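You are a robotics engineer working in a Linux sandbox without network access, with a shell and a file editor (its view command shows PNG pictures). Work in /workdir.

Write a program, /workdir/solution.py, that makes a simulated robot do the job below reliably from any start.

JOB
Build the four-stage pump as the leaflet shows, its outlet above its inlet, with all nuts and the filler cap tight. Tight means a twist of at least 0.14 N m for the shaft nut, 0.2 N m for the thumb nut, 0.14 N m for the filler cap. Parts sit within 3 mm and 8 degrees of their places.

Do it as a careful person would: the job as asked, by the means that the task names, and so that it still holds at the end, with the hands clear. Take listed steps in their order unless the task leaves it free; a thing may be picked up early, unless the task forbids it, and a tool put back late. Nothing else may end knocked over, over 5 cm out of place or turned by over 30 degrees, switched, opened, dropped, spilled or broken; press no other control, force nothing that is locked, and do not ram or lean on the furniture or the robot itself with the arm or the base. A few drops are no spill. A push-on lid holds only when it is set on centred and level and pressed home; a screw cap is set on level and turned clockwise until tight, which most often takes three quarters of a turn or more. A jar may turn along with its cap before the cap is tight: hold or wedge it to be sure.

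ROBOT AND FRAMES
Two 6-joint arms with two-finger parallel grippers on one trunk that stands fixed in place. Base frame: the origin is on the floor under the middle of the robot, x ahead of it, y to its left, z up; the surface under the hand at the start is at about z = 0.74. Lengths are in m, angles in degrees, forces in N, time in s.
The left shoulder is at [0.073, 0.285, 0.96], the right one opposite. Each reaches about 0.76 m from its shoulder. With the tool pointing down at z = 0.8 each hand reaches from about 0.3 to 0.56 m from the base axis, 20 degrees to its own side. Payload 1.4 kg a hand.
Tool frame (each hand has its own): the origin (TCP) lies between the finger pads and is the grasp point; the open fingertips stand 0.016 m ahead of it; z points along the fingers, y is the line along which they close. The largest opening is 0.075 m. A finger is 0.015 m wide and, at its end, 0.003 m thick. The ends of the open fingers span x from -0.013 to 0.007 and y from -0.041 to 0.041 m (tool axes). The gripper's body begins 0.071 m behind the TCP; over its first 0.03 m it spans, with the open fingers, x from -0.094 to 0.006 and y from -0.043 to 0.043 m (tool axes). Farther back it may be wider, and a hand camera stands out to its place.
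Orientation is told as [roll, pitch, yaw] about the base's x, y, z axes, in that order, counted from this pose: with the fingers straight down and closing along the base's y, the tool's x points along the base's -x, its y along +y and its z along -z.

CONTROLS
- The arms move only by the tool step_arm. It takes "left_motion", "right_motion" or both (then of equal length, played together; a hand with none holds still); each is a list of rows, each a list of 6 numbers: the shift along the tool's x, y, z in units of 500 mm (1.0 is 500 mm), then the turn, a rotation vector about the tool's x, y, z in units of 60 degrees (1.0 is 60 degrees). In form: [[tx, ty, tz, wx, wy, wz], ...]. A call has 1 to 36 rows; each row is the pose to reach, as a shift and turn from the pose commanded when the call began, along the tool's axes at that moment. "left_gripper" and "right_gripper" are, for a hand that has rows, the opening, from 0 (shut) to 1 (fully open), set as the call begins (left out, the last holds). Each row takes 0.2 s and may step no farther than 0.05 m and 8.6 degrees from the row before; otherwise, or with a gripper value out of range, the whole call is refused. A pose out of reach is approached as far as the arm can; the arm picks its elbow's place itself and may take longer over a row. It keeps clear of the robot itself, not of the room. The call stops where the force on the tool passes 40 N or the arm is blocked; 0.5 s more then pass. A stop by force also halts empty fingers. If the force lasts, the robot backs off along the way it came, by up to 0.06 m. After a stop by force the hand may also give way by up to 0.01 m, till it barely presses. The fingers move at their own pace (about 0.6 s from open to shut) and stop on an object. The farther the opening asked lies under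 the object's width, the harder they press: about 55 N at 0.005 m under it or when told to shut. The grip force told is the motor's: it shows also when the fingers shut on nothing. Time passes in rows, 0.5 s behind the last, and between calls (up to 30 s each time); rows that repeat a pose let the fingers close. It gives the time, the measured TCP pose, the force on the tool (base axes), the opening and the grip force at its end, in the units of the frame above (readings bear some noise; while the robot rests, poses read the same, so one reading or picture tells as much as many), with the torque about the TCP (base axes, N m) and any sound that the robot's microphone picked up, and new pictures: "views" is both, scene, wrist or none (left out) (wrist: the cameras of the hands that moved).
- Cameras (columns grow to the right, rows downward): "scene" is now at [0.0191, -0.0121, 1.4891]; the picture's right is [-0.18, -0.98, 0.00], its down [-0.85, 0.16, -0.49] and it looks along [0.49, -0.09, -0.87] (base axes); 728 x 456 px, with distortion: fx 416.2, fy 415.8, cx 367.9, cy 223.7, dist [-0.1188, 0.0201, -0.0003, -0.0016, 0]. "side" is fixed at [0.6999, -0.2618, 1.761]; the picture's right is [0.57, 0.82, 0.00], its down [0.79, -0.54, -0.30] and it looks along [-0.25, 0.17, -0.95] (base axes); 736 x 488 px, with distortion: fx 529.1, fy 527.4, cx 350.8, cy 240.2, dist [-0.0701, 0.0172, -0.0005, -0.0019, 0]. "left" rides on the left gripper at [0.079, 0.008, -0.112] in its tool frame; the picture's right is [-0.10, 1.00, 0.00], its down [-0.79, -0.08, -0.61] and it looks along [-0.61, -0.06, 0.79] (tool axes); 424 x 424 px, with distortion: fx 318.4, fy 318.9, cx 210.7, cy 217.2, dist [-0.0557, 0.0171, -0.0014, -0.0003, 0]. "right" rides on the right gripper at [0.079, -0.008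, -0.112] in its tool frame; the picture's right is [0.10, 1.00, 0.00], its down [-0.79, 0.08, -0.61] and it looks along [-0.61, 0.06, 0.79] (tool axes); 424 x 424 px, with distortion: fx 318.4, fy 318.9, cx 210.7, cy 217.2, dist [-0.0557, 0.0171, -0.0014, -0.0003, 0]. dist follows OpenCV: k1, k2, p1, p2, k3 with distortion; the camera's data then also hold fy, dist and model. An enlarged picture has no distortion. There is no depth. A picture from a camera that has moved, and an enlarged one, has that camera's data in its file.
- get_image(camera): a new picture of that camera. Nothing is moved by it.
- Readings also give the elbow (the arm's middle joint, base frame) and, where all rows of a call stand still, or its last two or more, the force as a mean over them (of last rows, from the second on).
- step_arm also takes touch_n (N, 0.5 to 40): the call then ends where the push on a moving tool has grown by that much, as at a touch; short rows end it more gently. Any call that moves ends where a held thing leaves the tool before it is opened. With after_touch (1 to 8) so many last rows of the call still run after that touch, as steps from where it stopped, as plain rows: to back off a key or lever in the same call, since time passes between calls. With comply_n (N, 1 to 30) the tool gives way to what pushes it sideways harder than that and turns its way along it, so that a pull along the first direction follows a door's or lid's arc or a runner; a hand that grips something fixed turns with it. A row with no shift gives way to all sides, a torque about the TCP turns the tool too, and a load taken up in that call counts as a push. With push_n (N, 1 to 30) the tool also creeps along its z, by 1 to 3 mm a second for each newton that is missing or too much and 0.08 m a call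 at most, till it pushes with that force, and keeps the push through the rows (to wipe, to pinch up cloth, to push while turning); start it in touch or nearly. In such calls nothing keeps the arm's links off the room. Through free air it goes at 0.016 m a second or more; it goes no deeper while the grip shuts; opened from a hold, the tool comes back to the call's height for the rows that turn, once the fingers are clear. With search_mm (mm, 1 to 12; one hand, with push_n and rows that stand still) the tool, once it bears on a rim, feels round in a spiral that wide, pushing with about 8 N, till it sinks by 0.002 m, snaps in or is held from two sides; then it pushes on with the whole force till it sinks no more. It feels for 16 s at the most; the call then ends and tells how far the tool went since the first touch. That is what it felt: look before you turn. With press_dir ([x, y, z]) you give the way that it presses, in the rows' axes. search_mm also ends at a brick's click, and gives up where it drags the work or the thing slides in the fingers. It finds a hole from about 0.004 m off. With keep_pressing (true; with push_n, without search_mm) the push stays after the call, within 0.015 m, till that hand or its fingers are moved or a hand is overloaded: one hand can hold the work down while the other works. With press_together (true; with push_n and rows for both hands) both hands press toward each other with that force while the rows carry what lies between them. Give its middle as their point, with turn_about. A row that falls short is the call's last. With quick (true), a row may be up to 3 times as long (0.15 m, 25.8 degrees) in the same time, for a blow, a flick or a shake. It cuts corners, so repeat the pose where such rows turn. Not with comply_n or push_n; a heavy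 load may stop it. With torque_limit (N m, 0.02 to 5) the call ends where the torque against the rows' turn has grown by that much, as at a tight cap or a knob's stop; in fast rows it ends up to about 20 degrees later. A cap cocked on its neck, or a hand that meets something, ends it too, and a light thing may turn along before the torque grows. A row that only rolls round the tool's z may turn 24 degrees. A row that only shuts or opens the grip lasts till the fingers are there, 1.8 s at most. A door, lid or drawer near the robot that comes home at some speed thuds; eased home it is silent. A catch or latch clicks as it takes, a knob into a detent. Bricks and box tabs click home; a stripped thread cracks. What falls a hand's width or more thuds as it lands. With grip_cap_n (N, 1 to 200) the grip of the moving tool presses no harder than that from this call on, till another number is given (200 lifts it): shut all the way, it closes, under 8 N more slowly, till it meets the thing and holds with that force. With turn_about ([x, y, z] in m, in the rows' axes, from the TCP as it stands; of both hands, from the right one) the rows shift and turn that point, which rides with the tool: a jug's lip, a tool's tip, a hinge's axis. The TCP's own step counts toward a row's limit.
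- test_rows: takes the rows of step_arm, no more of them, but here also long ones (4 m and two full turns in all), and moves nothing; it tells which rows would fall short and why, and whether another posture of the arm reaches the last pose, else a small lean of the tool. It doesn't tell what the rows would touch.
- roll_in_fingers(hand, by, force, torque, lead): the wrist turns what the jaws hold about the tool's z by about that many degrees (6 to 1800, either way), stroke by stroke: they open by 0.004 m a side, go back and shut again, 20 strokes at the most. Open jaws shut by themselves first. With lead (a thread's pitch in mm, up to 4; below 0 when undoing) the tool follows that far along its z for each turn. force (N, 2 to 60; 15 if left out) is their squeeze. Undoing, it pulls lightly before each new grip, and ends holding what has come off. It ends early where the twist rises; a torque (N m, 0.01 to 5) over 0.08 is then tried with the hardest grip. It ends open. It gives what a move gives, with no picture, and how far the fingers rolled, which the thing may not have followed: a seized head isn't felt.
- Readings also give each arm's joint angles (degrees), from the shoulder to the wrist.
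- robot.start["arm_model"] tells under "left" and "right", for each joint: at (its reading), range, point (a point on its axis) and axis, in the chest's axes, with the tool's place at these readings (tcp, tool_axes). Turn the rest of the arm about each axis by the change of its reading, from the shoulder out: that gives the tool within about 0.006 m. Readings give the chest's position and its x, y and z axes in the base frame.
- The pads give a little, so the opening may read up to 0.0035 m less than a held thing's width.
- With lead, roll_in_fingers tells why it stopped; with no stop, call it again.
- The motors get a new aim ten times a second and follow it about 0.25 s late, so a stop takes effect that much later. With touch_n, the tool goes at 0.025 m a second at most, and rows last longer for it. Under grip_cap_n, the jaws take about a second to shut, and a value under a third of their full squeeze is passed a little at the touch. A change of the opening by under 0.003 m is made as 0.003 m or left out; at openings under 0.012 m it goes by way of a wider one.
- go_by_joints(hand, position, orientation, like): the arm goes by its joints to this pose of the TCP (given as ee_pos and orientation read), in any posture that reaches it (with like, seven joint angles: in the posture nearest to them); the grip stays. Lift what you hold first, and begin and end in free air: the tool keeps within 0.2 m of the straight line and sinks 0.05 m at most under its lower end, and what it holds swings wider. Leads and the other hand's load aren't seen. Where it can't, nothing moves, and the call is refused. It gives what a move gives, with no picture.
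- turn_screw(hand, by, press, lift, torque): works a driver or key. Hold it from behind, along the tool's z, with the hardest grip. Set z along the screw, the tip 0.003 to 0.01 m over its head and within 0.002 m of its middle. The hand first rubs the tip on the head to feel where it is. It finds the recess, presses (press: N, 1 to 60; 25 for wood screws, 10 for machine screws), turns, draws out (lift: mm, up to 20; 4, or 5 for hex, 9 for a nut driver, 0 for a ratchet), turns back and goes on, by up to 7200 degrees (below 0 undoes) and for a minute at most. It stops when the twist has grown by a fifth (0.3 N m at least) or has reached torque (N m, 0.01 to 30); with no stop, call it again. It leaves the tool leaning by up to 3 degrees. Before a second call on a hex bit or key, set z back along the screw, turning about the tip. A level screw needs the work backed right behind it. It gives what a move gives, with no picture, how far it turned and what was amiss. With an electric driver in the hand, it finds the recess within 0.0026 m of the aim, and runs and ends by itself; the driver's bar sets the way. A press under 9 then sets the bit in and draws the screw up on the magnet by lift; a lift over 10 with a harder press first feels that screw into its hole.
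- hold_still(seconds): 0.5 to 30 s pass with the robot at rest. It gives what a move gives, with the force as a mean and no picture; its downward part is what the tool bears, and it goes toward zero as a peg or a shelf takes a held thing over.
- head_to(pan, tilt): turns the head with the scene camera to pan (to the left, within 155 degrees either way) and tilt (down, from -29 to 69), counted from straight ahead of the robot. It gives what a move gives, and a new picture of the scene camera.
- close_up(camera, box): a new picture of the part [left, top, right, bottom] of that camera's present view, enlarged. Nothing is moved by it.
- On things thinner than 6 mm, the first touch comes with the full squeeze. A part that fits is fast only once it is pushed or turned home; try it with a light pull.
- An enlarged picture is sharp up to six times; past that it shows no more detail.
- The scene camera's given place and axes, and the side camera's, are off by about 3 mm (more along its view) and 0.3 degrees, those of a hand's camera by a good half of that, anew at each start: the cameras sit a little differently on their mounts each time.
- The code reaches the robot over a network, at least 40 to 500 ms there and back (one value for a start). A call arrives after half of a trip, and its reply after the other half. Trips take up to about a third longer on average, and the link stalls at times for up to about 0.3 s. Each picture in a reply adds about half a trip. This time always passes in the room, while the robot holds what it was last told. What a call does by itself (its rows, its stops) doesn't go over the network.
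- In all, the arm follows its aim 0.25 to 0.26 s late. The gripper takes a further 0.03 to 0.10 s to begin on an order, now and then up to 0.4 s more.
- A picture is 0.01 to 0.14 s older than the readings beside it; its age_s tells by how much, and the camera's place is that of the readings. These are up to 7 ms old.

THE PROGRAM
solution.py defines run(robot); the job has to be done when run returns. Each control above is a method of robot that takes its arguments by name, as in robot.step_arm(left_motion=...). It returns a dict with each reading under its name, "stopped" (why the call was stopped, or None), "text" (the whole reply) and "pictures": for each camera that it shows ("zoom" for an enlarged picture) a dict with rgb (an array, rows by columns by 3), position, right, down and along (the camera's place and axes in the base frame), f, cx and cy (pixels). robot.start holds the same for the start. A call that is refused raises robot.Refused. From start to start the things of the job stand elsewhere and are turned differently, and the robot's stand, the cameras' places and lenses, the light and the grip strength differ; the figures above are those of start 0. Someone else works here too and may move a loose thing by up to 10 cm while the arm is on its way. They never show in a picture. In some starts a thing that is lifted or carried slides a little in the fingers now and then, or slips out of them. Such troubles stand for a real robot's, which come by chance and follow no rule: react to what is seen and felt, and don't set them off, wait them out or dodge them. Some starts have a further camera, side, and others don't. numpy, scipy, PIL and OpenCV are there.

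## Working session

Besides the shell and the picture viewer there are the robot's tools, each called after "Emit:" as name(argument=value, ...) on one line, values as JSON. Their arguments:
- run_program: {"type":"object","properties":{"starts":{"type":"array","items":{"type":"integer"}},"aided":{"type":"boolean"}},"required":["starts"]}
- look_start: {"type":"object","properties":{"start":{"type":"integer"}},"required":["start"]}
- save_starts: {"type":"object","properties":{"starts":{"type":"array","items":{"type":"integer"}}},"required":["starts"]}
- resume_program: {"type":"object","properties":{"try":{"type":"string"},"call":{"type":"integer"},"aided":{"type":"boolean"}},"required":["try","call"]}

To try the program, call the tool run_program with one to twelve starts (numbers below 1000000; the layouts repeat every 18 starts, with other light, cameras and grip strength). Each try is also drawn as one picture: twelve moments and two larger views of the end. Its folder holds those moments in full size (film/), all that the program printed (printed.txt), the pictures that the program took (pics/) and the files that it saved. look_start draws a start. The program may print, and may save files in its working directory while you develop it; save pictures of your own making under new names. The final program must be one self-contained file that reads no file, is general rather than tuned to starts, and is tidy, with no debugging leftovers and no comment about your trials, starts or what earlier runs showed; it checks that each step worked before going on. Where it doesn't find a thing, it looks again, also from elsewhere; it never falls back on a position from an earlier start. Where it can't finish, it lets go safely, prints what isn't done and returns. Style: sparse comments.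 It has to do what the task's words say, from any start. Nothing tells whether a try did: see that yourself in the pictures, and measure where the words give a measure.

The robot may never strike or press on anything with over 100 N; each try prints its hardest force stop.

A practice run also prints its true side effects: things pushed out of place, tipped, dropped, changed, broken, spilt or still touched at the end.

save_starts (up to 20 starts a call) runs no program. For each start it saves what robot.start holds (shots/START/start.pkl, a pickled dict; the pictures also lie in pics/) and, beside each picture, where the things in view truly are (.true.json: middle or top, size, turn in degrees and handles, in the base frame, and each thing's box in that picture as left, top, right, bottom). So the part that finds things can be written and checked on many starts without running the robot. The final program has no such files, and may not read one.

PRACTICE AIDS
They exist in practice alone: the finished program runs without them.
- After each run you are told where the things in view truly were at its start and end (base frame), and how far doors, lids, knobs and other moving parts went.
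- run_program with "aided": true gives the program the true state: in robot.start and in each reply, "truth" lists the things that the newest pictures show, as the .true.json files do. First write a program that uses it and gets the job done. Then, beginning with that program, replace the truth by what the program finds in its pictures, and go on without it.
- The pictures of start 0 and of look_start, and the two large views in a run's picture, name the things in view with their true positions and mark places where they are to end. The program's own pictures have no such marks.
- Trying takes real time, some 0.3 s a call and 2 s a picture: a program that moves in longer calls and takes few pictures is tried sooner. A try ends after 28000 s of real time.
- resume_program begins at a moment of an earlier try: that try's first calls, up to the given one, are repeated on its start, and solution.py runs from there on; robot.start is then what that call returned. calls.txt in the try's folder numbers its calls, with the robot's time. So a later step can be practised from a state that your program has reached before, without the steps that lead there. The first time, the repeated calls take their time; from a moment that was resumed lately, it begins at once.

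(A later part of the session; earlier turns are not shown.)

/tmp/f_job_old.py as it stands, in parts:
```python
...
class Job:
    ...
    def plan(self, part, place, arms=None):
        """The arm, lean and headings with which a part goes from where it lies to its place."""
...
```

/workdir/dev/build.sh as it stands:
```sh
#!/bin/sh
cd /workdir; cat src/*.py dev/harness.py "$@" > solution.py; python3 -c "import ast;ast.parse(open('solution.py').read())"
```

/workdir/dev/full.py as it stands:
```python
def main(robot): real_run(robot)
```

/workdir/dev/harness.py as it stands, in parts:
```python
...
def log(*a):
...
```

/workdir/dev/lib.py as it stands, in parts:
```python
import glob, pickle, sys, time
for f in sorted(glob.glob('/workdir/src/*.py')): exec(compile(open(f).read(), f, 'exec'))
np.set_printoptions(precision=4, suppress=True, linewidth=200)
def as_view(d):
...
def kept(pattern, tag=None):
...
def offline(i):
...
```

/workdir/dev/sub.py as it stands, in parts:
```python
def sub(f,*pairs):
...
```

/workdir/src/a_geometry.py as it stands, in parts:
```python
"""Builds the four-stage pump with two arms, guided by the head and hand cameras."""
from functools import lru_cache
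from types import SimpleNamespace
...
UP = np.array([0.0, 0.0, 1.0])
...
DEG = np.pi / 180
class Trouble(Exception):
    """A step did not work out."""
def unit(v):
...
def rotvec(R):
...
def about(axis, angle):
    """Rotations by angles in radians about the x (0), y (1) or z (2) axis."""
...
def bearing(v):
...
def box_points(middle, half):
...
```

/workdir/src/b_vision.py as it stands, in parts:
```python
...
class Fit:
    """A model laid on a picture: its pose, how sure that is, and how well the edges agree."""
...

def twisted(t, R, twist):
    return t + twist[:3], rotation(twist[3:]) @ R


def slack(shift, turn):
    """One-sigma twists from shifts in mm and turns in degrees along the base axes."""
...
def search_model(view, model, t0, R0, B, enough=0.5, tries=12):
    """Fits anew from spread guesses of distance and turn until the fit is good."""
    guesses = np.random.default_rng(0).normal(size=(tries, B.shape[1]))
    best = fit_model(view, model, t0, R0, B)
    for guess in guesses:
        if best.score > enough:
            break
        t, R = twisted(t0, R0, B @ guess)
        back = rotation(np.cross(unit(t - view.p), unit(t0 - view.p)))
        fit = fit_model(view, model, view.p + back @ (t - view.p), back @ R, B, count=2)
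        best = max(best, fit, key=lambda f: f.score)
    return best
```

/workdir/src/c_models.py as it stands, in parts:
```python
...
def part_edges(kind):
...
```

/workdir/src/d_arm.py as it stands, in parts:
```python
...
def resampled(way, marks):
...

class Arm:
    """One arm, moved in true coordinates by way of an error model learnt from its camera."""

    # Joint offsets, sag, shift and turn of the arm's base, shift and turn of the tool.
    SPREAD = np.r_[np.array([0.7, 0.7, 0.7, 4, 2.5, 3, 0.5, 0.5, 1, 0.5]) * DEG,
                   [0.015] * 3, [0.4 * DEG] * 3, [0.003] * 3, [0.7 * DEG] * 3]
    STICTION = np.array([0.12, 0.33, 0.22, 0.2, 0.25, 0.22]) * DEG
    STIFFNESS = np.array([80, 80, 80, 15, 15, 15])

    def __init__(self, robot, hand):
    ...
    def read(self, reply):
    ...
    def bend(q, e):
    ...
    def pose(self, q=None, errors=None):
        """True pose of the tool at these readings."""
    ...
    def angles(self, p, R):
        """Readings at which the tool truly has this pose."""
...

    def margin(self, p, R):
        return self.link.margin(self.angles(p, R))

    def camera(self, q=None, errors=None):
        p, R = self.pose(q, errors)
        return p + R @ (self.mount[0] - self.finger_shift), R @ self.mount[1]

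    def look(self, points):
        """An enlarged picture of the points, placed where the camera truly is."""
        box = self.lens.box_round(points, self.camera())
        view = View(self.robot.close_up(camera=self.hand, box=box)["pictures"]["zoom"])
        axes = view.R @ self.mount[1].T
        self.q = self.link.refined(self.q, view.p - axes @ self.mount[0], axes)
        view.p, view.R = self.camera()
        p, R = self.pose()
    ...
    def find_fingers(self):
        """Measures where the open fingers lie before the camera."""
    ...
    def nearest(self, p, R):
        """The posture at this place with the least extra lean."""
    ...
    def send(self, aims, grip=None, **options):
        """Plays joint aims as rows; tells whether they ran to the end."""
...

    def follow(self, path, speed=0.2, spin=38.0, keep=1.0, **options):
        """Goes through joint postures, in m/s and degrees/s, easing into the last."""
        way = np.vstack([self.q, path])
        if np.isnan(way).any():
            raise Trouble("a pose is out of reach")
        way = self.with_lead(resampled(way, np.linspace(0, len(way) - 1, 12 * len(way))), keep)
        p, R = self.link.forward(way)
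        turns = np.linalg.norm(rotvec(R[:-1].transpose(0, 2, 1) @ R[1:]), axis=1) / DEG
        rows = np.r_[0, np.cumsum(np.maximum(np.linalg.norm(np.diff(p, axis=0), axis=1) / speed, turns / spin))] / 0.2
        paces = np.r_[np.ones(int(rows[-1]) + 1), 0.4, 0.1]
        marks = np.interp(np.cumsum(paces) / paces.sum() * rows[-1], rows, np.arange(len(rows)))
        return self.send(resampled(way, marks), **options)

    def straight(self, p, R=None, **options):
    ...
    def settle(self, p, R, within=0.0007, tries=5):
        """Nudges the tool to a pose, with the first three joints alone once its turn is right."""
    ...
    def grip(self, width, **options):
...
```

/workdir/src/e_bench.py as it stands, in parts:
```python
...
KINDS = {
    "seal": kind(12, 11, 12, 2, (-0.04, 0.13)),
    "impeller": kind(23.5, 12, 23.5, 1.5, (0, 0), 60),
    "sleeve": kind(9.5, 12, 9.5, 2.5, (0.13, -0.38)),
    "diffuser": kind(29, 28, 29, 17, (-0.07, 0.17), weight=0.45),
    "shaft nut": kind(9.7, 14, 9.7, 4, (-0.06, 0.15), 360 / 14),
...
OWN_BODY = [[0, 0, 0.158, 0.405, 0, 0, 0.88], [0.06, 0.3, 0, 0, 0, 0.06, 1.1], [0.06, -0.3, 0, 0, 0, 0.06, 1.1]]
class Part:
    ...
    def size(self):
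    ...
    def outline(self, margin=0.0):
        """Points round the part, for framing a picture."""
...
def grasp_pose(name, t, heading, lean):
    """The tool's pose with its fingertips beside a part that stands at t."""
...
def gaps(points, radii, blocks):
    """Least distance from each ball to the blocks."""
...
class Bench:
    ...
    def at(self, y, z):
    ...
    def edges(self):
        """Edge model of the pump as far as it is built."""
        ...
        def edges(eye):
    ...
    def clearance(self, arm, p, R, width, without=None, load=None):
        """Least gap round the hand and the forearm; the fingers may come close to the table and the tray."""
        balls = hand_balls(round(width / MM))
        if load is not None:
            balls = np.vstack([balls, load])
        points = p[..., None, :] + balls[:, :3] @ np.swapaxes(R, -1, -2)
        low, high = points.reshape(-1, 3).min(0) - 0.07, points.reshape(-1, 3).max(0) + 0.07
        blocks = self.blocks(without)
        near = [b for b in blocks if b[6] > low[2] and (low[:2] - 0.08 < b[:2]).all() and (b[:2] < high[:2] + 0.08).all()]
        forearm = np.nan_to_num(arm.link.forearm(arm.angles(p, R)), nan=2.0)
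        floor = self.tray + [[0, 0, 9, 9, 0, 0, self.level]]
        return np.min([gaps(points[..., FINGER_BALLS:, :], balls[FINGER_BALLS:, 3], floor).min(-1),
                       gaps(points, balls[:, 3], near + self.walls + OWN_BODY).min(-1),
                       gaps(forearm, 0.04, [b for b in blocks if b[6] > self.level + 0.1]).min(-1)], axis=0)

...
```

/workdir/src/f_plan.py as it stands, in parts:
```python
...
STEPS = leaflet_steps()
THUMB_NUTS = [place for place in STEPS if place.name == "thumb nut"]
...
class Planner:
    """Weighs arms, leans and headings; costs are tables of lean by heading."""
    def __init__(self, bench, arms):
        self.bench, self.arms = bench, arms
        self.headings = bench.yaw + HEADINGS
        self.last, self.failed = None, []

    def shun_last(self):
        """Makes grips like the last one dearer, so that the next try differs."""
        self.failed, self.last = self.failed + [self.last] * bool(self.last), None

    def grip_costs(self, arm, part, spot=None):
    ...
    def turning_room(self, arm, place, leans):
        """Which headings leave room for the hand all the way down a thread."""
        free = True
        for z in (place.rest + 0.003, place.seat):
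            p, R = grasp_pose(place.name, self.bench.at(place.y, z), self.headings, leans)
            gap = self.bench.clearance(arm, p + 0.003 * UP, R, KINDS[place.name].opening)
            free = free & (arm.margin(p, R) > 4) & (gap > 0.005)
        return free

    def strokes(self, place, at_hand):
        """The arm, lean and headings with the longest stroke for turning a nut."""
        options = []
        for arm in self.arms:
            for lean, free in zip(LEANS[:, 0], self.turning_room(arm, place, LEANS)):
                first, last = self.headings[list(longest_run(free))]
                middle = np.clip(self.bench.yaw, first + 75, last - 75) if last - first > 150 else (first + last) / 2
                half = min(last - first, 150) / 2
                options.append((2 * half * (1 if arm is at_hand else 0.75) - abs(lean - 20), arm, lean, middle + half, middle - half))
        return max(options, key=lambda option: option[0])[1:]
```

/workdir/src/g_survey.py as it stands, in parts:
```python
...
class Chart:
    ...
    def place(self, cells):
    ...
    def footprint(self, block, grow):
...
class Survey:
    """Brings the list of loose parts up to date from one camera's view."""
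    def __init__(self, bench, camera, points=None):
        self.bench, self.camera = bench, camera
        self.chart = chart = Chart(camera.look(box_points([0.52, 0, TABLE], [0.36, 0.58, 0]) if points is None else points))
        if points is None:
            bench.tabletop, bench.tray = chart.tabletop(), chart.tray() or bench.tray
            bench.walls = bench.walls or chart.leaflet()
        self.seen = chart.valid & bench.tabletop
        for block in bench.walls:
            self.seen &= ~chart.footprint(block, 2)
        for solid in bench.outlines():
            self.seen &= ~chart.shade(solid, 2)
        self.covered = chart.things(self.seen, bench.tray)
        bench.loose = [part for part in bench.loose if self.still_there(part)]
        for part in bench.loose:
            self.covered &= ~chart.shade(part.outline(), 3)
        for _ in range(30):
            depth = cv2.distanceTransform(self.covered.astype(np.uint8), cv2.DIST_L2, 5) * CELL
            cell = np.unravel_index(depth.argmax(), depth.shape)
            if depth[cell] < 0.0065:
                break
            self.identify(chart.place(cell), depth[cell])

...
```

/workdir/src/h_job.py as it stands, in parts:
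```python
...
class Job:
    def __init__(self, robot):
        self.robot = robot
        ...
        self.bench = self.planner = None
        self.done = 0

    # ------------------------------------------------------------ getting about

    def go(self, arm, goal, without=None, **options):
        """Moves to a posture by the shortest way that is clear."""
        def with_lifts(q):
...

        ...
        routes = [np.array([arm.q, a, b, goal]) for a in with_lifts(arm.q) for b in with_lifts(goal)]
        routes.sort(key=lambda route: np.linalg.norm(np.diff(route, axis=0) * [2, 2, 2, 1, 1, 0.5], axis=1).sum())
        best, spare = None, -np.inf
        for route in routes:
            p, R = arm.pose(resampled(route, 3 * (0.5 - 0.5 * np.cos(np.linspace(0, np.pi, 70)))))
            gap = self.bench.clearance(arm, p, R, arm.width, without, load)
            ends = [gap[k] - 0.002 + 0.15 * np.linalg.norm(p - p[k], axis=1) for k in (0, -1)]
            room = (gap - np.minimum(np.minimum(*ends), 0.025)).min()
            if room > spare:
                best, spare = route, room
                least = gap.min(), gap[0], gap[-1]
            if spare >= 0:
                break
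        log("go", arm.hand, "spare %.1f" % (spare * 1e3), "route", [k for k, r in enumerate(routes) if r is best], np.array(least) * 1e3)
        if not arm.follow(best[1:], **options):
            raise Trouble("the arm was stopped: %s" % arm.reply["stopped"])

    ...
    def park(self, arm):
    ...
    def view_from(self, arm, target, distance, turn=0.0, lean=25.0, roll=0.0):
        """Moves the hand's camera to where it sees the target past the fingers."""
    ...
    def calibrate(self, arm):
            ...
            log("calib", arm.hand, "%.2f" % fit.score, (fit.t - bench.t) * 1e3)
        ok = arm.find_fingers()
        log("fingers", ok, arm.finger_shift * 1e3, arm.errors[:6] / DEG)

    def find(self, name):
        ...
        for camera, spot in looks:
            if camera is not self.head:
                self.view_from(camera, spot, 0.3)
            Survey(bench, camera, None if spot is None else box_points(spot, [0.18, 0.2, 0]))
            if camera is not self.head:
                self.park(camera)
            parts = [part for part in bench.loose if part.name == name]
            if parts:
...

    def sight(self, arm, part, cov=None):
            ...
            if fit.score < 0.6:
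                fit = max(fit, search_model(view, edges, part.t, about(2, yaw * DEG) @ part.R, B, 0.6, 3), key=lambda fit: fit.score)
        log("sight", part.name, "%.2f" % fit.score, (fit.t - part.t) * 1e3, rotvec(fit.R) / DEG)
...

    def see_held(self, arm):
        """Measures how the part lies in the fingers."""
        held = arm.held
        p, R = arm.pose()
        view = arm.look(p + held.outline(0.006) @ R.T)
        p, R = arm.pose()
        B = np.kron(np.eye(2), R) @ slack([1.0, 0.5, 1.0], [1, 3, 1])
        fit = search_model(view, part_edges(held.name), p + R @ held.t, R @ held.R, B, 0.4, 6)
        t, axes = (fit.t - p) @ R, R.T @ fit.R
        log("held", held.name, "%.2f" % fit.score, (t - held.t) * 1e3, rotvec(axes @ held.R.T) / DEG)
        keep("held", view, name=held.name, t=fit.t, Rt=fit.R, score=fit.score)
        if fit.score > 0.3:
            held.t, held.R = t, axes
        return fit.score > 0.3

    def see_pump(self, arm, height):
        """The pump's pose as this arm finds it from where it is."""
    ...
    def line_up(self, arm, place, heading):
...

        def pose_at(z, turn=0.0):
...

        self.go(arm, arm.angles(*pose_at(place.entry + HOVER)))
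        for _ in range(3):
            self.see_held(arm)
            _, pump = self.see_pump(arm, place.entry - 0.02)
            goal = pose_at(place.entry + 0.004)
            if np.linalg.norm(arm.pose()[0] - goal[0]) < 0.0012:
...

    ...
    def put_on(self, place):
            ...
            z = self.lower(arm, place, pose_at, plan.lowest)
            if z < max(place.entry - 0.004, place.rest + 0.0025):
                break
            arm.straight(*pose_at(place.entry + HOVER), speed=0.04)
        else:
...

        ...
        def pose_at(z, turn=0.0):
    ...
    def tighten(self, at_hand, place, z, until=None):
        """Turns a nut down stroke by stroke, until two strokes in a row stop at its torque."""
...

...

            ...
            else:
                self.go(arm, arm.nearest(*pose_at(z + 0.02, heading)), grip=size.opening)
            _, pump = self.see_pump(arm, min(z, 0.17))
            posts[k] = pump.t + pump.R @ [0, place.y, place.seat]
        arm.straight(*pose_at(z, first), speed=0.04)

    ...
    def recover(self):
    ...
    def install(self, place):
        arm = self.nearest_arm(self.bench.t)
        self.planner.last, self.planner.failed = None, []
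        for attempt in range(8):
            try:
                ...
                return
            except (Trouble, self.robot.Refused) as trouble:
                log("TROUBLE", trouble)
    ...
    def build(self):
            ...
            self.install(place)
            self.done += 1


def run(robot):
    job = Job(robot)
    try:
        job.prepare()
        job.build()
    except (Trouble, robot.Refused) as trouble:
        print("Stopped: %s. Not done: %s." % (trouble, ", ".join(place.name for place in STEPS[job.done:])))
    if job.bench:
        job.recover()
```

View /tmp/m.png

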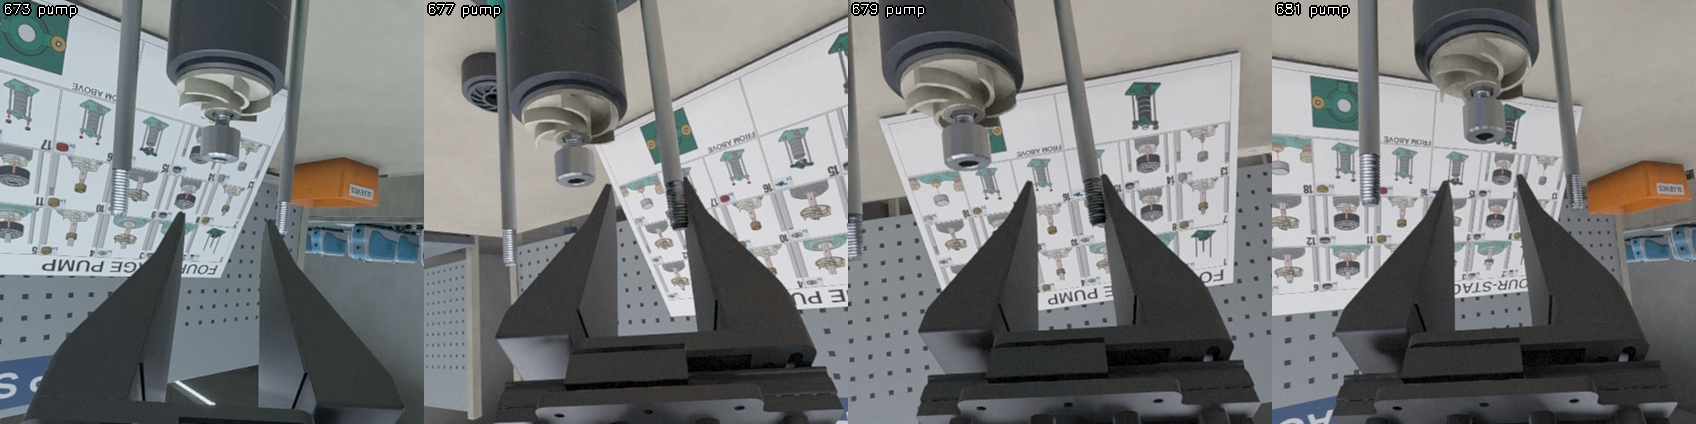

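```bash
cd /workdir; cp -r src bak/src_028; cat dev/sub.py; cat > /tmp/e.py <<'E'
exec(open('/workdir/dev/sub.py').read())
sub('d_arm.py',
('''class Arm:
''','''def spread(way, shares):
    """Postures at these shares of a way's length."""
    lengths = np.r_[0, np.cumsum(travel(way) + 1e-9)]
    return resampled(way, np.interp(shares * lengths[-1], lengths, np.arange(len(way))))


def travel(way):
    return np.linalg.norm(np.diff(way, axis=0) * [2, 2, 2, 1, 1, 0.5], axis=1)


class Arm:
'''),
('''    def margin(self, p, R):
        return self.link.margin(self.angles(p, R))
''','''    def margin(self, p, R):
        return self.link.margin(self.angles(p, R))

    def narrow_limits(self):
        """The joints' stops lie at true angles, so what a reading is off by is lost from its range."""
        shift = -2 * self.errors[:6]
        self.link.limits += np.c_[shift.clip(min=0), shift.clip(max=0)]
        self.link.limits[3, 1] -= 4 * DEG

    def forearm(self, p, R):
        """True points along the forearm with the tool at this pose."""
        q = self.angles(p, R)
        return self.link.forearm(q + self.bend(q, self.errors)) + self.errors[10:13]
'''),
('''    def follow(self, path, speed=0.2, spin=38.0, keep=1.0, **options):
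        """Goes through joint postures, in m/s and degrees/s, easing into the last."""''',
'''    def follow(self, path, speed=0.2, spin=38.0, keep=1.0, haste=(1.0,), **options):
        """Goes through joint postures, in m/s and degrees/s scaled along the way by haste, easing into the last."""'''),
('''np.linspace(0, len(way) - 1, 12 * len(way))), keep)''','''np.linspace(0, len(way) - 1, min(12 * len(way), 320))), keep)'''),
('''        rows = np.r_[0, np.cumsum(np.maximum(np.linalg.norm(np.diff(p, axis=0), axis=1) / speed, turns / spin))] / 0.2
''','''        haste = np.interp(np.linspace(0, 1, len(turns)), np.linspace(0, 1, len(haste)), haste)
        rows = np.r_[0, np.cumsum(np.maximum(np.linalg.norm(np.diff(p, axis=0), axis=1) / speed, turns / spin) / haste)] / 0.2
'''))
sub('e_bench.py',
('np.nan_to_num(arm.link.forearm(arm.angles(p, R)), nan=2.0)','np.nan_to_num(arm.forearm(p, R), nan=2.0)'),
('gaps(forearm, 0.04,','gaps(forearm, 0.048,'))
sub('f_plan.py',
('''        for z in (place.rest + 0.003, place.seat):
            p, R = grasp_pose(place.name, self.bench.at(place.y, z), self.headings, leans)
            gap = self.bench.clearance(arm, p + 0.003 * UP, R, KINDS[place.name].opening)
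            free = free & (arm.margin(p, R) > 4) & (gap > 0.005)
''','''        for z, margin in ((place.rest + 0.02, 0.5), (place.rest + 0.003, 3), (place.seat, 3)):
            p, R = grasp_pose(place.name, self.bench.at(place.y, z), self.headings, leans)
            gap = self.bench.clearance(arm, p + 0.003 * UP, R, KINDS[place.name].opening)
            free = free & (arm.margin(p, R) > margin) & (gap > 0.005)
'''),
('''                half = min(last - first, 150) / 2
''','''                half = min(last - first, 150) / 2 * max(0.85 ** self.setbacks, 0.6)
'''),
('''        self.last, self.failed = None, []

    def shun_last(self):
        """Makes grips like the last one dearer, so that the next try differs."""
        self.failed, self.last = self.failed + [self.last] * bool(self.last), None
''','''        self.start_afresh()

    def start_afresh(self):
        self.last, self.failed, self.setbacks = None, [], 0

    def shun_last(self):
        """Makes grips like the last one dearer and strokes shorter, so that the next try differs."""
        self.failed, self.last = self.failed + [self.last] * bool(self.last), None
        self.setbacks += 1
'''))
sub('g_survey.py',
('''        for block in bench.walls:
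            self.seen &= ~chart.footprint(block, 2)
''','''        for block in bench.walls + OWN_BODY[:1] * isinstance(camera, HeadCamera):
            self.seen &= ~chart.footprint(block, 2)
'''))
sub('h_job.py',
('''        routes.sort(key=lambda route: np.linalg.norm(np.diff(route, axis=0) * [2, 2, 2, 1, 1, 0.5], axis=1).sum())
        best, spare = None, -np.inf
        for route in routes:
            p, R = arm.pose(resampled(route, 3 * (0.5 - 0.5 * np.cos(np.linspace(0, np.pi, 70)))))
            gap = self.bench.clearance(arm, p, R, arm.width, without, load)
''','''        routes.sort(key=lambda route: travel(route).sum())
        best, spare = None, -np.inf
        for route in routes:
            way = spread(route, 0.5 - 0.5 * np.cos(np.linspace(0, np.pi, 40 + int(12 * travel(route).sum()))))
            p, R = arm.pose(way)
            gap = self.bench.clearance(arm, p, R, options.get("grip", arm.width), without, load)
'''),
('''                best, spare = route, room
                least = gap.min(), gap[0], gap[-1]
''','''                best, spare = (way, gap), room
                least = gap.min(), gap[0], gap[-1]
'''),
('''        log("go", arm.hand, "spare %.1f" % (spare * 1e3), "route", [k for k, r in enumerate(routes) if r is best], np.array(least) * 1e3)
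        if not arm.follow(best[1:], **options):
''','''        log("go", arm.hand, "spare %.1f" % (spare * 1e3), np.array(least) * 1e3)
        way, gap = best
        if not arm.follow(way[1:], haste=np.clip(ndimage.minimum_filter1d(gap, 5) / 0.035, 0.25, 1), **options):
'''),
('''"""Moves to a posture by the shortest way that is clear."""''','''"""Moves to a posture by the shortest way that is clear, slowly where it is tight."""'''),
('''        ok = arm.find_fingers()
''','''        arm.narrow_limits()
        ok = arm.find_fingers()
'''),
('''            if camera is not self.head:
                self.view_from(camera, spot, 0.3)
            Survey(bench, camera, None if spot is None else box_points(spot, [0.18, 0.2, 0]))
            if camera is not self.head:
                self.park(camera)
''','''            with suppress(Trouble):
                if camera is not self.head:
                    self.view_from(camera, spot, 0.3)
                Survey(bench, camera, None if spot is None else box_points(spot, [0.18, 0.2, 0]))
            if camera is not self.head:
                self.park(camera)
'''),
('''        """Measures how the part lies in the fingers."""
        held = arm.held
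        p, R = arm.pose()
        view = arm.look(p + held.outline(0.006) @ R.T)
        p, R = arm.pose()
        B = np.kron(np.eye(2), R) @ slack([1.0, 0.5, 1.0], [1, 3, 1])
        fit = search_model(view, part_edges(held.name), p + R @ held.t, R @ held.R, B, 0.4, 6)
        t, axes = (fit.t - p) @ R, R.T @ fit.R
''','''        """Measures how the part lies in the fingers; tells whether that is still as it was thought to."""
        held = arm.held
        p, R = arm.pose()
        fit = Fit(p, R)
        for margin, shift, turn, tries in ((0.006, 1.0, 3, 6), (0.014, 3.0, 12, 24)):
            if fit.score < 0.38:
                view = arm.look(p + held.outline(margin) @ R.T)
                p, R = arm.pose()
                B = np.kron(np.eye(2), R) @ slack([shift, 0.5, shift], [1, turn, 1])
                fit = max(fit, search_model(view, part_edges(held.name), p + R @ held.t, R @ held.R, B, 0.45, tries), key=by_score)
        t, axes = (fit.t - p) @ R, R.T @ fit.R
'''),
('''        if fit.score > 0.3:
            held.t, held.R = t, axes
        return fit.score > 0.3
''','''        if fit.score < 0.3:
            return False
        steady = np.linalg.norm(t - held.t) < 0.006 and axes[:, 2] @ held.R[:, 2] > np.cos(9 * DEG)
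        held.t, held.R = t, axes
        return steady
'''),
('''        for _ in range(3):
            self.see_held(arm)
''','''        for _ in range(3):
            if not self.see_held(arm):
                raise Trouble("the %s has slid in the fingers" % place.name)
'''),
('''            if z < max(place.entry - 0.004, place.rest + 0.0025):
                break
''','''            if z < max(place.seat + 0.007 if place.name == "diffuser" else place.entry - 0.004, plan.lowest + 0.0025):
                break
'''),
('''                self.go(arm, arm.nearest(*pose_at(z + 0.02, heading)), grip=size.opening)
''','''                self.go(arm, arm.nearest(*pose_at(z + 0.02, heading)), grip=size.opening)
            if np.linalg.norm(arm.pose()[0] - pose_at(z + 0.02, heading)[0]) > 0.012:
                raise Trouble("the hand does not get over the %s" % place.name)
'''),
('''        self.planner.last, self.planner.failed = None, []
''','''        self.planner.start_afresh()
'''))
sub('a_geometry.py',('from functools import','from contextlib import suppress\nfrom functools import'))
sub('b_vision.py',('''def twisted(t''','''def by_score(fit):
    return fit.score


def twisted(t'''),('key=lambda f: f.score','key=by_score'))
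import glob
for f in glob.glob('/workdir/src/*.py'):
    s=open(f).read(); open(f,'w').write(s.replace('key=lambda fit: fit.score','key=by_score'))
E
python3 /tmp/e.py; grep -n "by_score" src/*.py | cut -c1-170
```

```text
def sub(f,*pairs):
    s=open('/workdir/src/'+f).read()
    for a,b in pairs:
        assert s.count(a)==1,(f,a,s.count(a))
        s=s.replace(a,b)
    open('/workdir/src/'+f,'w').write(s)
src/b_vision.py:190:def by_score(fit):
src/b_vision.py:258:        best = max(best, fit, key=by_score)
src/g_survey.py:189:            fit = max((fit_model(view, part_edges(name), t, about(2, yaw * DEG), B, 2) for yaw in yaws), key=by_score)
src/h_job.py:113:                fit = max(fit, search_model(view, edges, part.t, about(2, yaw * DEG) @ part.R, B, 0.6, 3), key=by_score)
src/h_job.py:132:                fit = max(fit, search_model(view, part_edges(held.name), p + R @ held.t, R @ held.R, B, 0.45, tries), key=by_score)
src/h_job.py:165:                      key=by_score)
```

```bash
cd /workdir; cat /tmp/p.py; nproc; cat > /tmp/a.py <<'E'
exec(open('/workdir/dev/lib.py').read())
ims=[]
for d in kept('028_start115','held'):
    if d['call'] in (826,882,843):
        v=as_view(d); R=np.c_[np.cross(v.R[:,0],UP),v.R[:,0]*[1,1,0],-UP]; R[:,1]=unit(R[:,1]); R[:,0]=np.cross(R[:,1],R[:,2])
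        t0=time.time(); fit=search_model(v,part_edges(d['name']),d['t'],d['Rt'],np.kron(np.eye(2),R)@slack([3,.8,3],[2,12,1]),.45,24)
        print(d['call'],fit.score,(fit.t-d['t'])*1e3,rotvec(fit.R@d['Rt'].T)/DEG,time.time()-t0)
E
python3 /tmp/a.py
```

```text
exec(open('/workdir/dev/lib.py').read())
for i in map(int,sys.argv[1:]):
    job=offline(i); b=job.bench; t0=time.time(); P=Planner(b,job.arms); out=[]
    for place in STEPS:
        for k in range(3):
            parts=[p for p in b.loose if p.name==place.name]
            plan=P.best(place,parts); part=plan.part
            if not np.isfinite(plan.cost): out.append('%s NONE %s'%(place.name[:4],part.t[:2])); break
            if plan.spot is None:
                out.append('%s %s%.0f L%.0f/%.0f f%.0f'%(place.name[:4],plan.arm.hand[0],plan.cost,plan.lean,plan.place,(plan.lowest-place.rest)*1e3)); break
            out.append('[%s%.0f>%.2f,%.2f]'%(plan.arm.hand[0],plan.cost,*plan.spot[:2])); part.t=plan.spot; part.R=about(2,(plan.place-plan.pick)*DEG)@part.R
        if place.torque:
            a,l,hi,lo=P.strokes(place,plan.arm); out[-1]+=' {%s L%.0f %.0f..%.0f}'%(a.hand[0],l,hi,lo)
        b.loose.remove(part); b.built.append(Part(place.name,b.at(place.y,place.seat)))
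    print('layout',i,b.t[:2],'%.0fs'%(time.time()-t0),'; '.join(out))
2
826 0.7285306071941023 [-1.5015 -0.7538 -8.9357] [ 1.0553 -3.4498  0.2943] 0.02818918228149414
843 0.6848169785132926 [ 0.1412  0.3121 -8.0162] [ 0.9679 -0.764   0.4344] 0.025377750396728516
882 0.7576876646961442 [ 0.849  -0.1487 -4.7716] [-0.6145  2.0087  0.3477] 0.028092145919799805
```

```bash
cd /workdir; cat > /tmp/p2.py <<'E'
exec(open('/workdir/dev/lib.py').read())
for i in map(int,sys.argv[2:]):
    job=offline(i); b=job.bench; t0=time.time()
    for a in job.arms:
        a.errors[3]=float(sys.argv[1])*DEG; a.narrow_limits()
    P=Planner(b,job.arms); out=[]
    for n,place in enumerate(STEPS):
        for k in range(3):
            parts=[p for p in b.loose if p.name==place.name]
            plan=P.best(place,parts); part=plan.part
            if not np.isfinite(plan.cost): out.append('%d NONE %s'%(n,part.t[:2])); break
            if plan.spot is None:
                if plan.cost>8: out.append('%d:%.0f'%(n,plan.cost))
                break
            out.append('%d>'%n); part.t=plan.spot; part.R=about(2,(plan.place-plan.pick)*DEG)@part.R
        if place.torque:
            a,l,hi,lo=P.strokes(place,plan.arm); out.append('{%s L%.0f %.0f}'%(a.hand[0],l,hi-lo))
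        b.loose.remove(part); b.built.append(Part(place.name,b.at(place.y,place.seat)))
    print('layout',i,b.t[:2],'%.0fs'%(time.time()-t0),' '.join(out),flush=True)
E
(python3 /tmp/p2.py 4.5 0 1 2 3 4 5 6 7 8 > /tmp/o1 &  python3 /tmp/p2.py 4.5 9 10 11 12 13 14 15 16 17 > /tmp/o2; wait; cat /tmp/o1 /tmp/o2)
```

```text
layout 0 [ 0.49 -0.05] 6s {r L28 135} {r L45 130} {r L35 140} {r L35 130}
layout 1 [0.49 0.  ] 9s {r L28 110} {l L35 130} {r L35 130} {r L45 130}
layout 2 [0.49 0.05] 5s {l L28 135} {l L35 140} {l L45 130} {l L35 130}
layout 3 [0.49 0.1 ] 10s 4> 10> {l L22 150} 13> {l L30 140} {l L35 130} {l L32 140}
layout 4 [0.49 0.1 ] 5s {l L22 150} {l L30 140} {l L35 130} {l L32 140}
layout 5 [0.49 0.15] 11s 1> {l L20 150} 13> {l L28 145} {l L35 140} {l L28 140}
layout 6 [0.49 0.05] 10s 4> {l L28 135} {l L35 140} {r L45 130} {r L58 130}
layout 7 [0.39 0.15] 6s {l L20 150} {l L20 150} {l L20 150} {l L20 150}
layout 8 [0.59 0.05] 13s 4> 7> {l L45 55} {l L55 120} {r L58 100} {l L55 110}
layout 9 [0.54 0.05] 12s 4> 7> 10> {l L28 85} {l L48 135} {r L50 115} {r L58 110}
layout 10 [0.49 0.1 ] 7s 4> {l L22 150} {l L30 140} {l L35 130} {l L32 140}
layout 11 [0.49 0.  ] 7s {r L28 110} {l L35 130} {r L35 130} {r L45 130}
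layout 12 [0.49 0.1 ] 8s 4> {l L22 150} {l L30 140} {l L35 130} {l L32 140}
layout 13 [0.49 0.05] 8s 1:8 {l L28 135} {l L35 140} {l L45 130} {r L58 130}
layout 14 [0.54 0.  ] 8s {r L42 55} {r L55 105} {r L48 125} {r L58 125}
layout 15 [0.49 0.05] 6s {l L28 135} 13> {l L35 140} {l L45 130} {l L35 130}
layout 16 [0.49 0.15] 12s 1> 4> 7> {l L20 150} 13> {l L28 145} {l L35 140} {l L28 140}
layout 17 [0.59 0.1 ] 11s 1> 4> 10 NONE [ 0.757 -0.169] {l L38 60} {l L48 120} {l L55 110} {l L55 120}
```

```bash
cd /workdir; cat > /tmp/e.py <<'E'
exec(open('/workdir/dev/sub.py').read())
sub('h_job.py',
('''        self.done = 0

''','''        self.done = 0
        self.mishaps = (Trouble, robot.Refused, np.linalg.LinAlgError)

'''),
('except (Trouble, self.robot.Refused) as trouble:','except self.mishaps as trouble:'),
('''            self.done += 1

''','''            self.done += 1

    def withdraw(self):
        """Sets down what is held and takes both hands clear."""
        for _ in range(3):
            with suppress(*self.mishaps):
                return self.recover()
        print("The hands could not be taken clear.")

    def stands_true(self):
        """Whether the pump still stands in its fixture as it did."""
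        bench = self.bench
        view = self.head.look(box_points(bench.at(0, 0.09), [0.07, 0.09, 0.11]))
        fit = search_model(view, bench.edges(), bench.t, bench.R, slack(1, 1))
        shift = fit.t + 0.18 * fit.R[:, 2] - bench.at(0, 0.18)
        log("stands", "%.2f" % fit.score, shift * 1e3)
        return fit.score > 0.3 and np.linalg.norm(shift) < 0.005

'''),
('''    except (Trouble, robot.Refused) as trouble:''','''    except job.mishaps as trouble:'''),
('''    if job.bench:
        job.recover()
''','''    if job.bench:
        job.withdraw()
        if not job.stands_true():
            print("The pump does not stand true in its fixture.")
'''))
E
python3 /tmp/e.py
cat > dev/torque.py <<'E'
def gauge(job, place):
    size, bench = KINDS[place.name], job.bench
    arm, lean, first, last = job.planner.strokes(place, None)
    for o in job.arms: job.park(o)
    h = (first + last) / 2 + 22; post = bench.at(place.y, place.seat)
    job.go(arm, arm.nearest(*grasp_pose(place.name, post + .02 * UP, h, lean)), grip=size.opening)
    _, pump = job.see_pump(arm, min(place.seat, .17)); post = pump.t + pump.R @ [0, place.y, place.seat]
    at = lambda a: grasp_pose(place.name, post, h + a, lean)
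    for sign, a0 in ((-1, 0), (1, -44)):
        res = []
        for closed in (0, 1):
            arm.straight(*at(a0 - 3 * sign), speed=.04); arm.straight(*at(a0), speed=.04); arm.settle(*at(a0))
            if closed: arm.grip(size.squeeze)
            off = arm.aim - arm.angles(*at(a0)); rows = []
            for a in a0 + sign * (np.r_[0:8:1.5, 8:45:4] if closed else np.r_[0:10:2.]):
                arm.send(np.tile(arm.angles(*at(a)) + off, (5, 1))); p, R = arm.pose()
                rows.append((a, bearing(-R[:, 0]) - h - a0, (arm.torque + np.cross(p - post, arm.force))[2]))
            res.append(np.array(rows))
        arm.grip(size.opening)
        log('GAUGE', place.name, 'CW' if sign < 0 else 'CCW', np.round(100 * -sign * (res[1][:, 2] - res[0][1:, 2].mean())).astype(int), 'lag', (res[1][:, 0] - a0 - res[1][:, 1])[[4, 8, -1]].round(1))
    job.tighten(arm, place, place.seat)
_screw = Job.screw_down
def _gauged(self, arm, place, z):
    _screw(self, arm, place, z)
    try:
        for nut in [place] if place.name != 'thumb nut' else [] if place is THUMB_NUTS[0] else THUMB_NUTS[:1]: gauge(self, nut)
    except Trouble as e: log('gauge failed', e)
Job.screw_down = _gauged
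E
dev/build.sh dev/torque.py dev/full.py
```

```text
(no output)
```

Emit:
run_program(starts=[113,114,115,118,120,125])

```text
start 113: the program ran to its end; ended at 3066 s after 1585 calls; force stops 0; side effects: none; picture: runs/030_start113/film.png
truly, at the start (base frame, m): shaft seal middle [0.381, -0.015, 0.749], turned -85.0 degrees; impeller middle [0.641, 0.141, 0.746], turned 40.0 degrees; shaft sleeve middle [0.386, -0.067, 0.75], turned -85.0 degrees; diffuser middle [0.618, 0.544, 0.754], turned -167.0 degrees; impeller middle [0.564, 0.032, 0.746], turned 5.0 degrees; shaft sleeve middle [0.391, -0.12, 0.75], turned -85.0 degrees; diffuser middle [0.645, 0.43, 0.754], turned 76.0 degrees; impeller middle [0.637, 0.034, 0.746], turned 78.0 degrees; shaft sleeve middle [0.396, -0.173, 0.75], turned -85.0 degrees; diffuser middle [0.446, 0.311, 0.754], turned 5.0 degrees; impeller middle [0.611, -0.045, 0.746], turned 115.0 degrees; diffuser middle [0.394, 0.425, 0.754], turned -60.0 degrees; outlet head middle [0.331, 0.226, 0.76], turned 64.0 degrees; rod collar middle [0.326, -0.02, 0.748], turned -85.0 degrees; rod collar middle [0.331, -0.073, 0.748], turned -85.0 degrees; shaft nut middle [0.401, -0.226, 0.751], turned -85.0 degrees
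truly, at the end (base frame, m): shaft seal middle [0.49, 0.15, 0.791], turned -43.0 degrees; impeller middle [0.49, 0.15, 0.851], turned 86.0 degrees; shaft sleeve middle [0.49, 0.15, 0.815], turned -37.0 degrees; diffuser middle [0.49, 0.15, 0.878], turned 168.0 degrees; impeller middle [0.49, 0.15, 0.827], turned -32.0 degrees; shaft sleeve middle [0.49, 0.15, 0.839], turned -38.0 degrees; diffuser middle [0.49, 0.149, 0.854], turned 56.0 degrees; impeller middle [0.49, 0.15, 0.875], turned 84.0 degrees; shaft sleeve middle [0.49, 0.15, 0.863], turned -39.0 degrees; diffuser middle [0.49, 0.15, 0.806], turned 54.0 degrees; impeller middle [0.49, 0.15, 0.803], turned 89.0 degrees; diffuser middle [0.49, 0.15, 0.83], turned -81.0 degrees; outlet head middle [0.482, 0.15, 0.908], turned -91.0 degrees; rod collar middle [0.491, 0.2, 0.916], turned -32.0 degrees; rod collar middle [0.49, 0.1, 0.916], turned -36.0 degrees; shaft nut middle [0.49, 0.15, 0.888], turned -70.0 degrees
297 the diffuser does not go onto its post
calls 1585 clock 3065 real 3132 cpu 71

start 114: the program ran to its end; ended at 2827 s after 1535 calls; force stops 0; side effects: none; picture: runs/030_start114/film.png
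truly, at the start (base frame, m): shaft seal middle [0.435, -0.132, 0.749], turned -94.0 degrees; impeller middle [0.609, -0.064, 0.746], turned -83.0 degrees; shaft sleeve middle [0.431, -0.185, 0.75], turned -94.0 degrees; diffuser middle [0.51, 0.296, 0.754], turned -83.0 degrees; impeller middle [0.543, -0.275, 0.746], turned -43.0 degrees; shaft sleeve middle [0.427, -0.238, 0.75], turned -94.0 degrees; diffuser middle [0.361, 0.143, 0.754], turned 180.0 degrees; impeller middle [0.613, 0.022, 0.746], turned 146.0 degrees; shaft sleeve middle [0.423, -0.291, 0.75], turned -94.0 degrees; diffuser middle [0.46, 0.211, 0.754], turned -164.0 degrees; impeller middle [0.565, 0.18, 0.746], turned -17.0 degrees; diffuser middle [0.639, 0.326, 0.754], turned -36.0 degrees; outlet head middle [0.364, 0.354, 0.76], turned -153.0 degrees; rod collar middle [0.381, -0.128, 0.748], turned -94.0 degrees; rod collar middle [0.377, -0.181, 0.748], turned -94.0 degrees; shaft nut middle [0.419, -0.344, 0.751], turned -94.0 degrees
truly, at the end (base frame, m): shaft seal middle [0.49, 0.05, 0.791], turned -47.0 degrees; impeller middle [0.49, 0.05, 0.851], turned -94.0 degrees; shaft sleeve middle [0.49, 0.05, 0.815], turned -48.0 degrees; diffuser middle [0.491, 0.05, 0.83], turned -89.0 degrees; impeller middle [0.49, 0.05, 0.827], turned -32.0 degrees; shaft sleeve middle [0.49, 0.05, 0.863], turned -90.0 degrees; diffuser middle [0.491, 0.05, 0.854], turned 143.0 degrees; impeller middle [0.49, 0.05, 0.875], turned -156.0 degrees; shaft sleeve middle [0.49, 0.05, 0.839], turned -83.0 degrees; diffuser middle [0.49, 0.05, 0.806], turned -155.0 degrees; diffuser middle [0.491, 0.05, 0.878], turned -97.0 degrees; outlet head middle [0.482, 0.05, 0.908], turned -92.0 degrees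; rod collar middle [0.492, 0.1, 0.916], turned -48.0 degrees; rod collar middle [0.489, 0.0, 0.916], turned -43.0 degrees; shaft nut middle [0.49, 0.05, 0.888], turned -123.0 degrees; thumb nut middle [0.491, 0.1, 0.927], turned -33.0 degrees

calls 1535 clock 2827 real 2837 cpu 71

start 115: the program ran to its end; ended at 2688 s after 1537 calls; force stops 0; side effects: none; picture: runs/030_start115/film.png
truly, at the start (base frame, m): shaft seal middle [0.285, -0.036, 0.749], turned -88.0 degrees; impeller middle [0.403, -0.049, 0.746], turned -103.0 degrees; shaft sleeve middle [0.287, -0.088, 0.75], turned -88.0 degrees; diffuser middle [0.525, 0.22, 0.754], turned -175.0 degrees; impeller middle [0.454, -0.204, 0.746], turned -126.0 degrees; shaft sleeve middle [0.289, -0.141, 0.75], turned -88.0 degrees; diffuser middle [0.439, 0.388, 0.754], turned -100.0 degrees; impeller middle [0.487, -0.084, 0.746], turned 0.0 degrees; shaft sleeve middle [0.291, -0.194, 0.75], turned -88.0 degrees; diffuser middle [0.272, 0.468, 0.754], turned -4.0 degrees; impeller middle [0.497, 0.054, 0.746], turned -150.0 degrees; diffuser middle [0.528, 0.388, 0.754], turned -6.0 degrees; outlet head middle [0.223, 0.29, 0.76], turned -37.0 degrees; rod collar middle [0.23, -0.037, 0.748], turned -88.0 degrees; rod collar middle [0.232, -0.09, 0.748], turned -88.0 degrees; shaft nut middle [0.293, -0.247, 0.751], turned -88.0 degrees
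truly, at the end (base frame, m): shaft seal middle [0.39, 0.15, 0.791], turned -11.0 degrees; impeller middle [0.39, 0.15, 0.803], turned -151.0 degrees; shaft sleeve middle [0.39, 0.15, 0.815], turned -32.0 degrees; diffuser middle [0.389, 0.15, 0.854], turned 139.0 degrees; impeller middle [0.39, 0.15, 0.875], turned -96.0 degrees; shaft sleeve middle [0.39, 0.15, 0.839], turned -22.0 degrees; diffuser middle [0.39, 0.15, 0.806], turned -116.0 degrees; impeller middle [0.39, 0.15, 0.851], turned 26.0 degrees; shaft sleeve middle [0.39, 0.15, 0.863], turned -29.0 degrees; diffuser middle [0.39, 0.15, 0.878], turned -115.0 degrees; impeller middle [0.39, 0.15, 0.827], turned 147.0 degrees; diffuser middle [0.39, 0.15, 0.83], turned -15.0 degrees; outlet head middle [0.382, 0.15, 0.908], turned -91.0 degrees; rod collar middle [0.389, 0.101, 0.916], turned -12.0 degrees; rod collar middle [0.391, 0.2, 0.916], turned -12.0 degrees; shaft nut middle [0.39, 0.15, 0.888], turned -47.0 degrees
107 the impeller is not where it was | 850 the arm was stopped: None | 865 the arm was stopped: None | 880 the arm was stopped: None | 895 the arm was stopped: None
calls 1537 clock 2688 real 2971 cpu 102

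start 118: the program ran to its end; ended at 2349 s after 1387 calls; force stops 0; side effects: none; picture: runs/030_start118/film.png
truly, at the start (base frame, m): shaft seal middle [0.388, -0.035, 0.749], turned -91.0 degrees; impeller middle [0.326, 0.212, 0.746], turned 96.0 degrees; shaft sleeve middle [0.386, -0.088, 0.75], turned -91.0 degrees; diffuser middle [0.645, 0.094, 0.754], turned 165.0 degrees; impeller middle [0.502, -0.211, 0.746], turned 143.0 degrees; shaft sleeve middle [0.385, -0.141, 0.75], turned -91.0 degrees; diffuser middle [0.542, 0.234, 0.754], turned -14.0 degrees; impeller middle [0.599, -0.077, 0.746], turned -5.0 degrees; shaft sleeve middle [0.384, -0.194, 0.75], turned -91.0 degrees; diffuser middle [0.651, 0.445, 0.754], turned -73.0 degrees; impeller middle [0.622, -0.226, 0.746], turned -65.0 degrees; diffuser middle [0.535, 0.411, 0.754], turned 122.0 degrees; outlet head middle [0.355, 0.324, 0.76], turned -67.0 degrees; rod collar middle [0.333, -0.034, 0.748], turned -91.0 degrees; rod collar middle [0.331, -0.087, 0.748], turned -91.0 degrees; shaft nut middle [0.382, -0.247, 0.751], turned -91.0 degrees
truly, at the end (base frame, m): shaft seal middle [0.49, 0.1, 0.791], turned -53.0 degrees; impeller middle [0.49, 0.1, 0.803], turned 28.0 degrees; shaft sleeve middle [0.49, 0.1, 0.815], turned -46.0 degrees; diffuser middle [0.49, 0.1, 0.878], turned 134.0 degrees; impeller middle [0.49, 0.1, 0.875], turned 86.0 degrees; shaft sleeve middle [0.49, 0.1, 0.839], turned -46.0 degrees; diffuser middle [0.49, 0.1, 0.83], turned -15.0 degrees; impeller middle [0.49, 0.1, 0.827], turned -32.0 degrees; shaft sleeve middle [0.49, 0.1, 0.863], turned -47.0 degrees; diffuser middle [0.49, 0.1, 0.854], turned -88.0 degrees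; impeller middle [0.49, 0.1, 0.851], turned -93.0 degrees; diffuser middle [0.49, 0.1, 0.806], turned 111.0 degrees; outlet head middle [0.482, 0.101, 0.908], turned -92.0 degrees; rod collar middle [0.492, 0.15, 0.916], turned -45.0 degrees; rod collar middle [0.489, 0.05, 0.916], turned -45.0 degrees; shaft nut middle [0.49, 0.1, 0.888], turned -75.0 degrees

calls 1387 clock 2348 real 2700 cpu 60

start 120: the program ran to its end; ended at 2916 s after 1703 calls; force stops 0; side effects: none; picture: runs/030_start120/film.png
truly, at the start (base frame, m): shaft seal middle [0.38, -0.075, 0.749], turned -85.0 degrees; impeller middle [0.537, -0.095, 0.746], turned -54.0 degrees; shaft sleeve middle [0.385, -0.128, 0.75], turned -85.0 degrees; diffuser middle [0.616, 0.085, 0.754], turned -124.0 degrees; impeller middle [0.543, -0.252, 0.746], turned 106.0 degrees; shaft sleeve middle [0.389, -0.181, 0.75], turned -85.0 degrees; diffuser middle [0.473, 0.464, 0.754], turned -170.0 degrees; impeller middle [0.694, -0.248, 0.746], turned -121.0 degrees; shaft sleeve middle [0.393, -0.234, 0.75], turned -85.0 degrees; diffuser middle [0.645, 0.362, 0.754], turned -178.0 degrees; impeller middle [0.328, 0.058, 0.746], turned -8.0 degrees; diffuser middle [0.299, 0.363, 0.754], turned -79.0 degrees; outlet head middle [0.416, 0.279, 0.76], turned 167.0 degrees; rod collar middle [0.325, -0.08, 0.748], turned -85.0 degrees; rod collar middle [0.33, -0.133, 0.748], turned -85.0 degrees; shaft nut middle [0.397, -0.287, 0.751], turned -85.0 degrees
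truly, at the end (base frame, m): shaft seal middle [0.49, 0.1, 0.791], turned -44.0 degrees; impeller middle [0.49, 0.1, 0.851], turned -33.0 degrees; shaft sleeve middle [0.49, 0.1, 0.815], turned -32.0 degrees; diffuser middle [0.491, 0.1, 0.878], turned -146.0 degrees; impeller middle [0.49, 0.1, 0.827], turned 88.0 degrees; shaft sleeve middle [0.49, 0.1, 0.839], turned -42.0 degrees; diffuser middle [0.49, 0.1, 0.806], turned 169.0 degrees; impeller middle [0.49, 0.1, 0.875], turned -155.0 degrees; shaft sleeve middle [0.49, 0.1, 0.863], turned -29.0 degrees; diffuser middle [0.491, 0.101, 0.83], turned 174.0 degrees; impeller middle [0.49, 0.1, 0.803], turned -31.0 degrees; diffuser middle [0.491, 0.1, 0.854], turned 178.0 degrees; outlet head middle [0.482, 0.1, 0.908], turned -92.0 degrees; rod collar middle [0.492, 0.15, 0.916], turned -38.0 degrees; rod collar middle [0.489, 0.05, 0.916], turned -33.0 degrees; shaft nut middle [0.49, 0.1, 0.888], turned -131.0 degrees
300 the diffuser does not go onto its post | 423 the diffuser does not go onto its post
calls 1703 clock 2915 real 3319 cpu 82

start 125: the program ran to its end; ended at 4706 s after 2606 calls; force stops 0; side effects: none; picture: runs/030_start125/film.png
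truly, at the start (base frame, m): shaft seal middle [0.493, -0.044, 0.749], turned -97.0 degrees; impeller middle [0.686, 0.242, 0.746], turned 64.0 degrees; shaft sleeve middle [0.487, -0.096, 0.75], turned -97.0 degrees; diffuser middle [0.568, 0.287, 0.754], turned -155.0 degrees; impeller middle [0.623, -0.256, 0.746], turned -103.0 degrees; shaft sleeve middle [0.481, -0.149, 0.75], turned -97.0 degrees; diffuser middle [0.457, 0.368, 0.754], turned 43.0 degrees; impeller middle [0.611, -0.135, 0.746], turned 1.0 degrees; shaft sleeve middle [0.475, -0.202, 0.75], turned -97.0 degrees; diffuser middle [0.585, 0.414, 0.754], turned -35.0 degrees; impeller middle [0.757, -0.169, 0.746], turned 155.0 degrees; diffuser middle [0.653, -0.042, 0.754], turned -178.0 degrees; outlet head middle [0.416, 0.101, 0.76], turned -31.0 degrees; rod collar middle [0.439, -0.037, 0.748], turned -97.0 degrees; rod collar middle [0.433, -0.09, 0.748], turned -97.0 degrees; shaft nut middle [0.468, -0.254, 0.751], turned -97.0 degrees
truly, at the end (base frame, m): shaft seal middle [0.59, 0.1, 0.791], turned -63.0 degrees; impeller middle [0.59, 0.1, 0.851], turned 86.0 degrees; shaft sleeve middle [0.59, 0.1, 0.815], turned -60.0 degrees; diffuser middle [0.591, 0.1, 0.854], turned -157.0 degrees; impeller middle [0.59, 0.1, 0.803], turned -33.0 degrees; shaft sleeve middle [0.59, 0.1, 0.839], turned -52.0 degrees; diffuser middle [0.59, 0.1, 0.806], turned -121.0 degrees; impeller middle [0.59, 0.1, 0.827], turned 88.0 degrees; shaft sleeve middle [0.59, 0.1, 0.863], turned -62.0 degrees; diffuser middle [0.591, 0.1, 0.83], turned -99.0 degrees; impeller middle [0.59, 0.1, 0.875], turned 145.0 degrees; diffuser middle [0.591, 0.1, 0.878], turned -139.0 degrees; outlet head middle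 [0.582, 0.1, 0.908], turned -92.0 degrees; rod collar middle [0.592, 0.15, 0.916], turned -66.0 degrees; rod collar middle [0.589, 0.05, 0.916], turned -63.0 degrees; shaft nut middle [0.59, 0.1, 0.888], turned -150.0 degrees
313 the diffuser does not go onto its post | 434 the diffuser does not go onto its post | 535 the diffuser does not go onto its post | 649 the diffuser does not go onto its post | 768 the diffuser does not go onto its post | 900 the diffuser does not go onto its post | 1283 the sleeve is not where it was
calls 2606 clock 4706 real 5067 cpu 156
```

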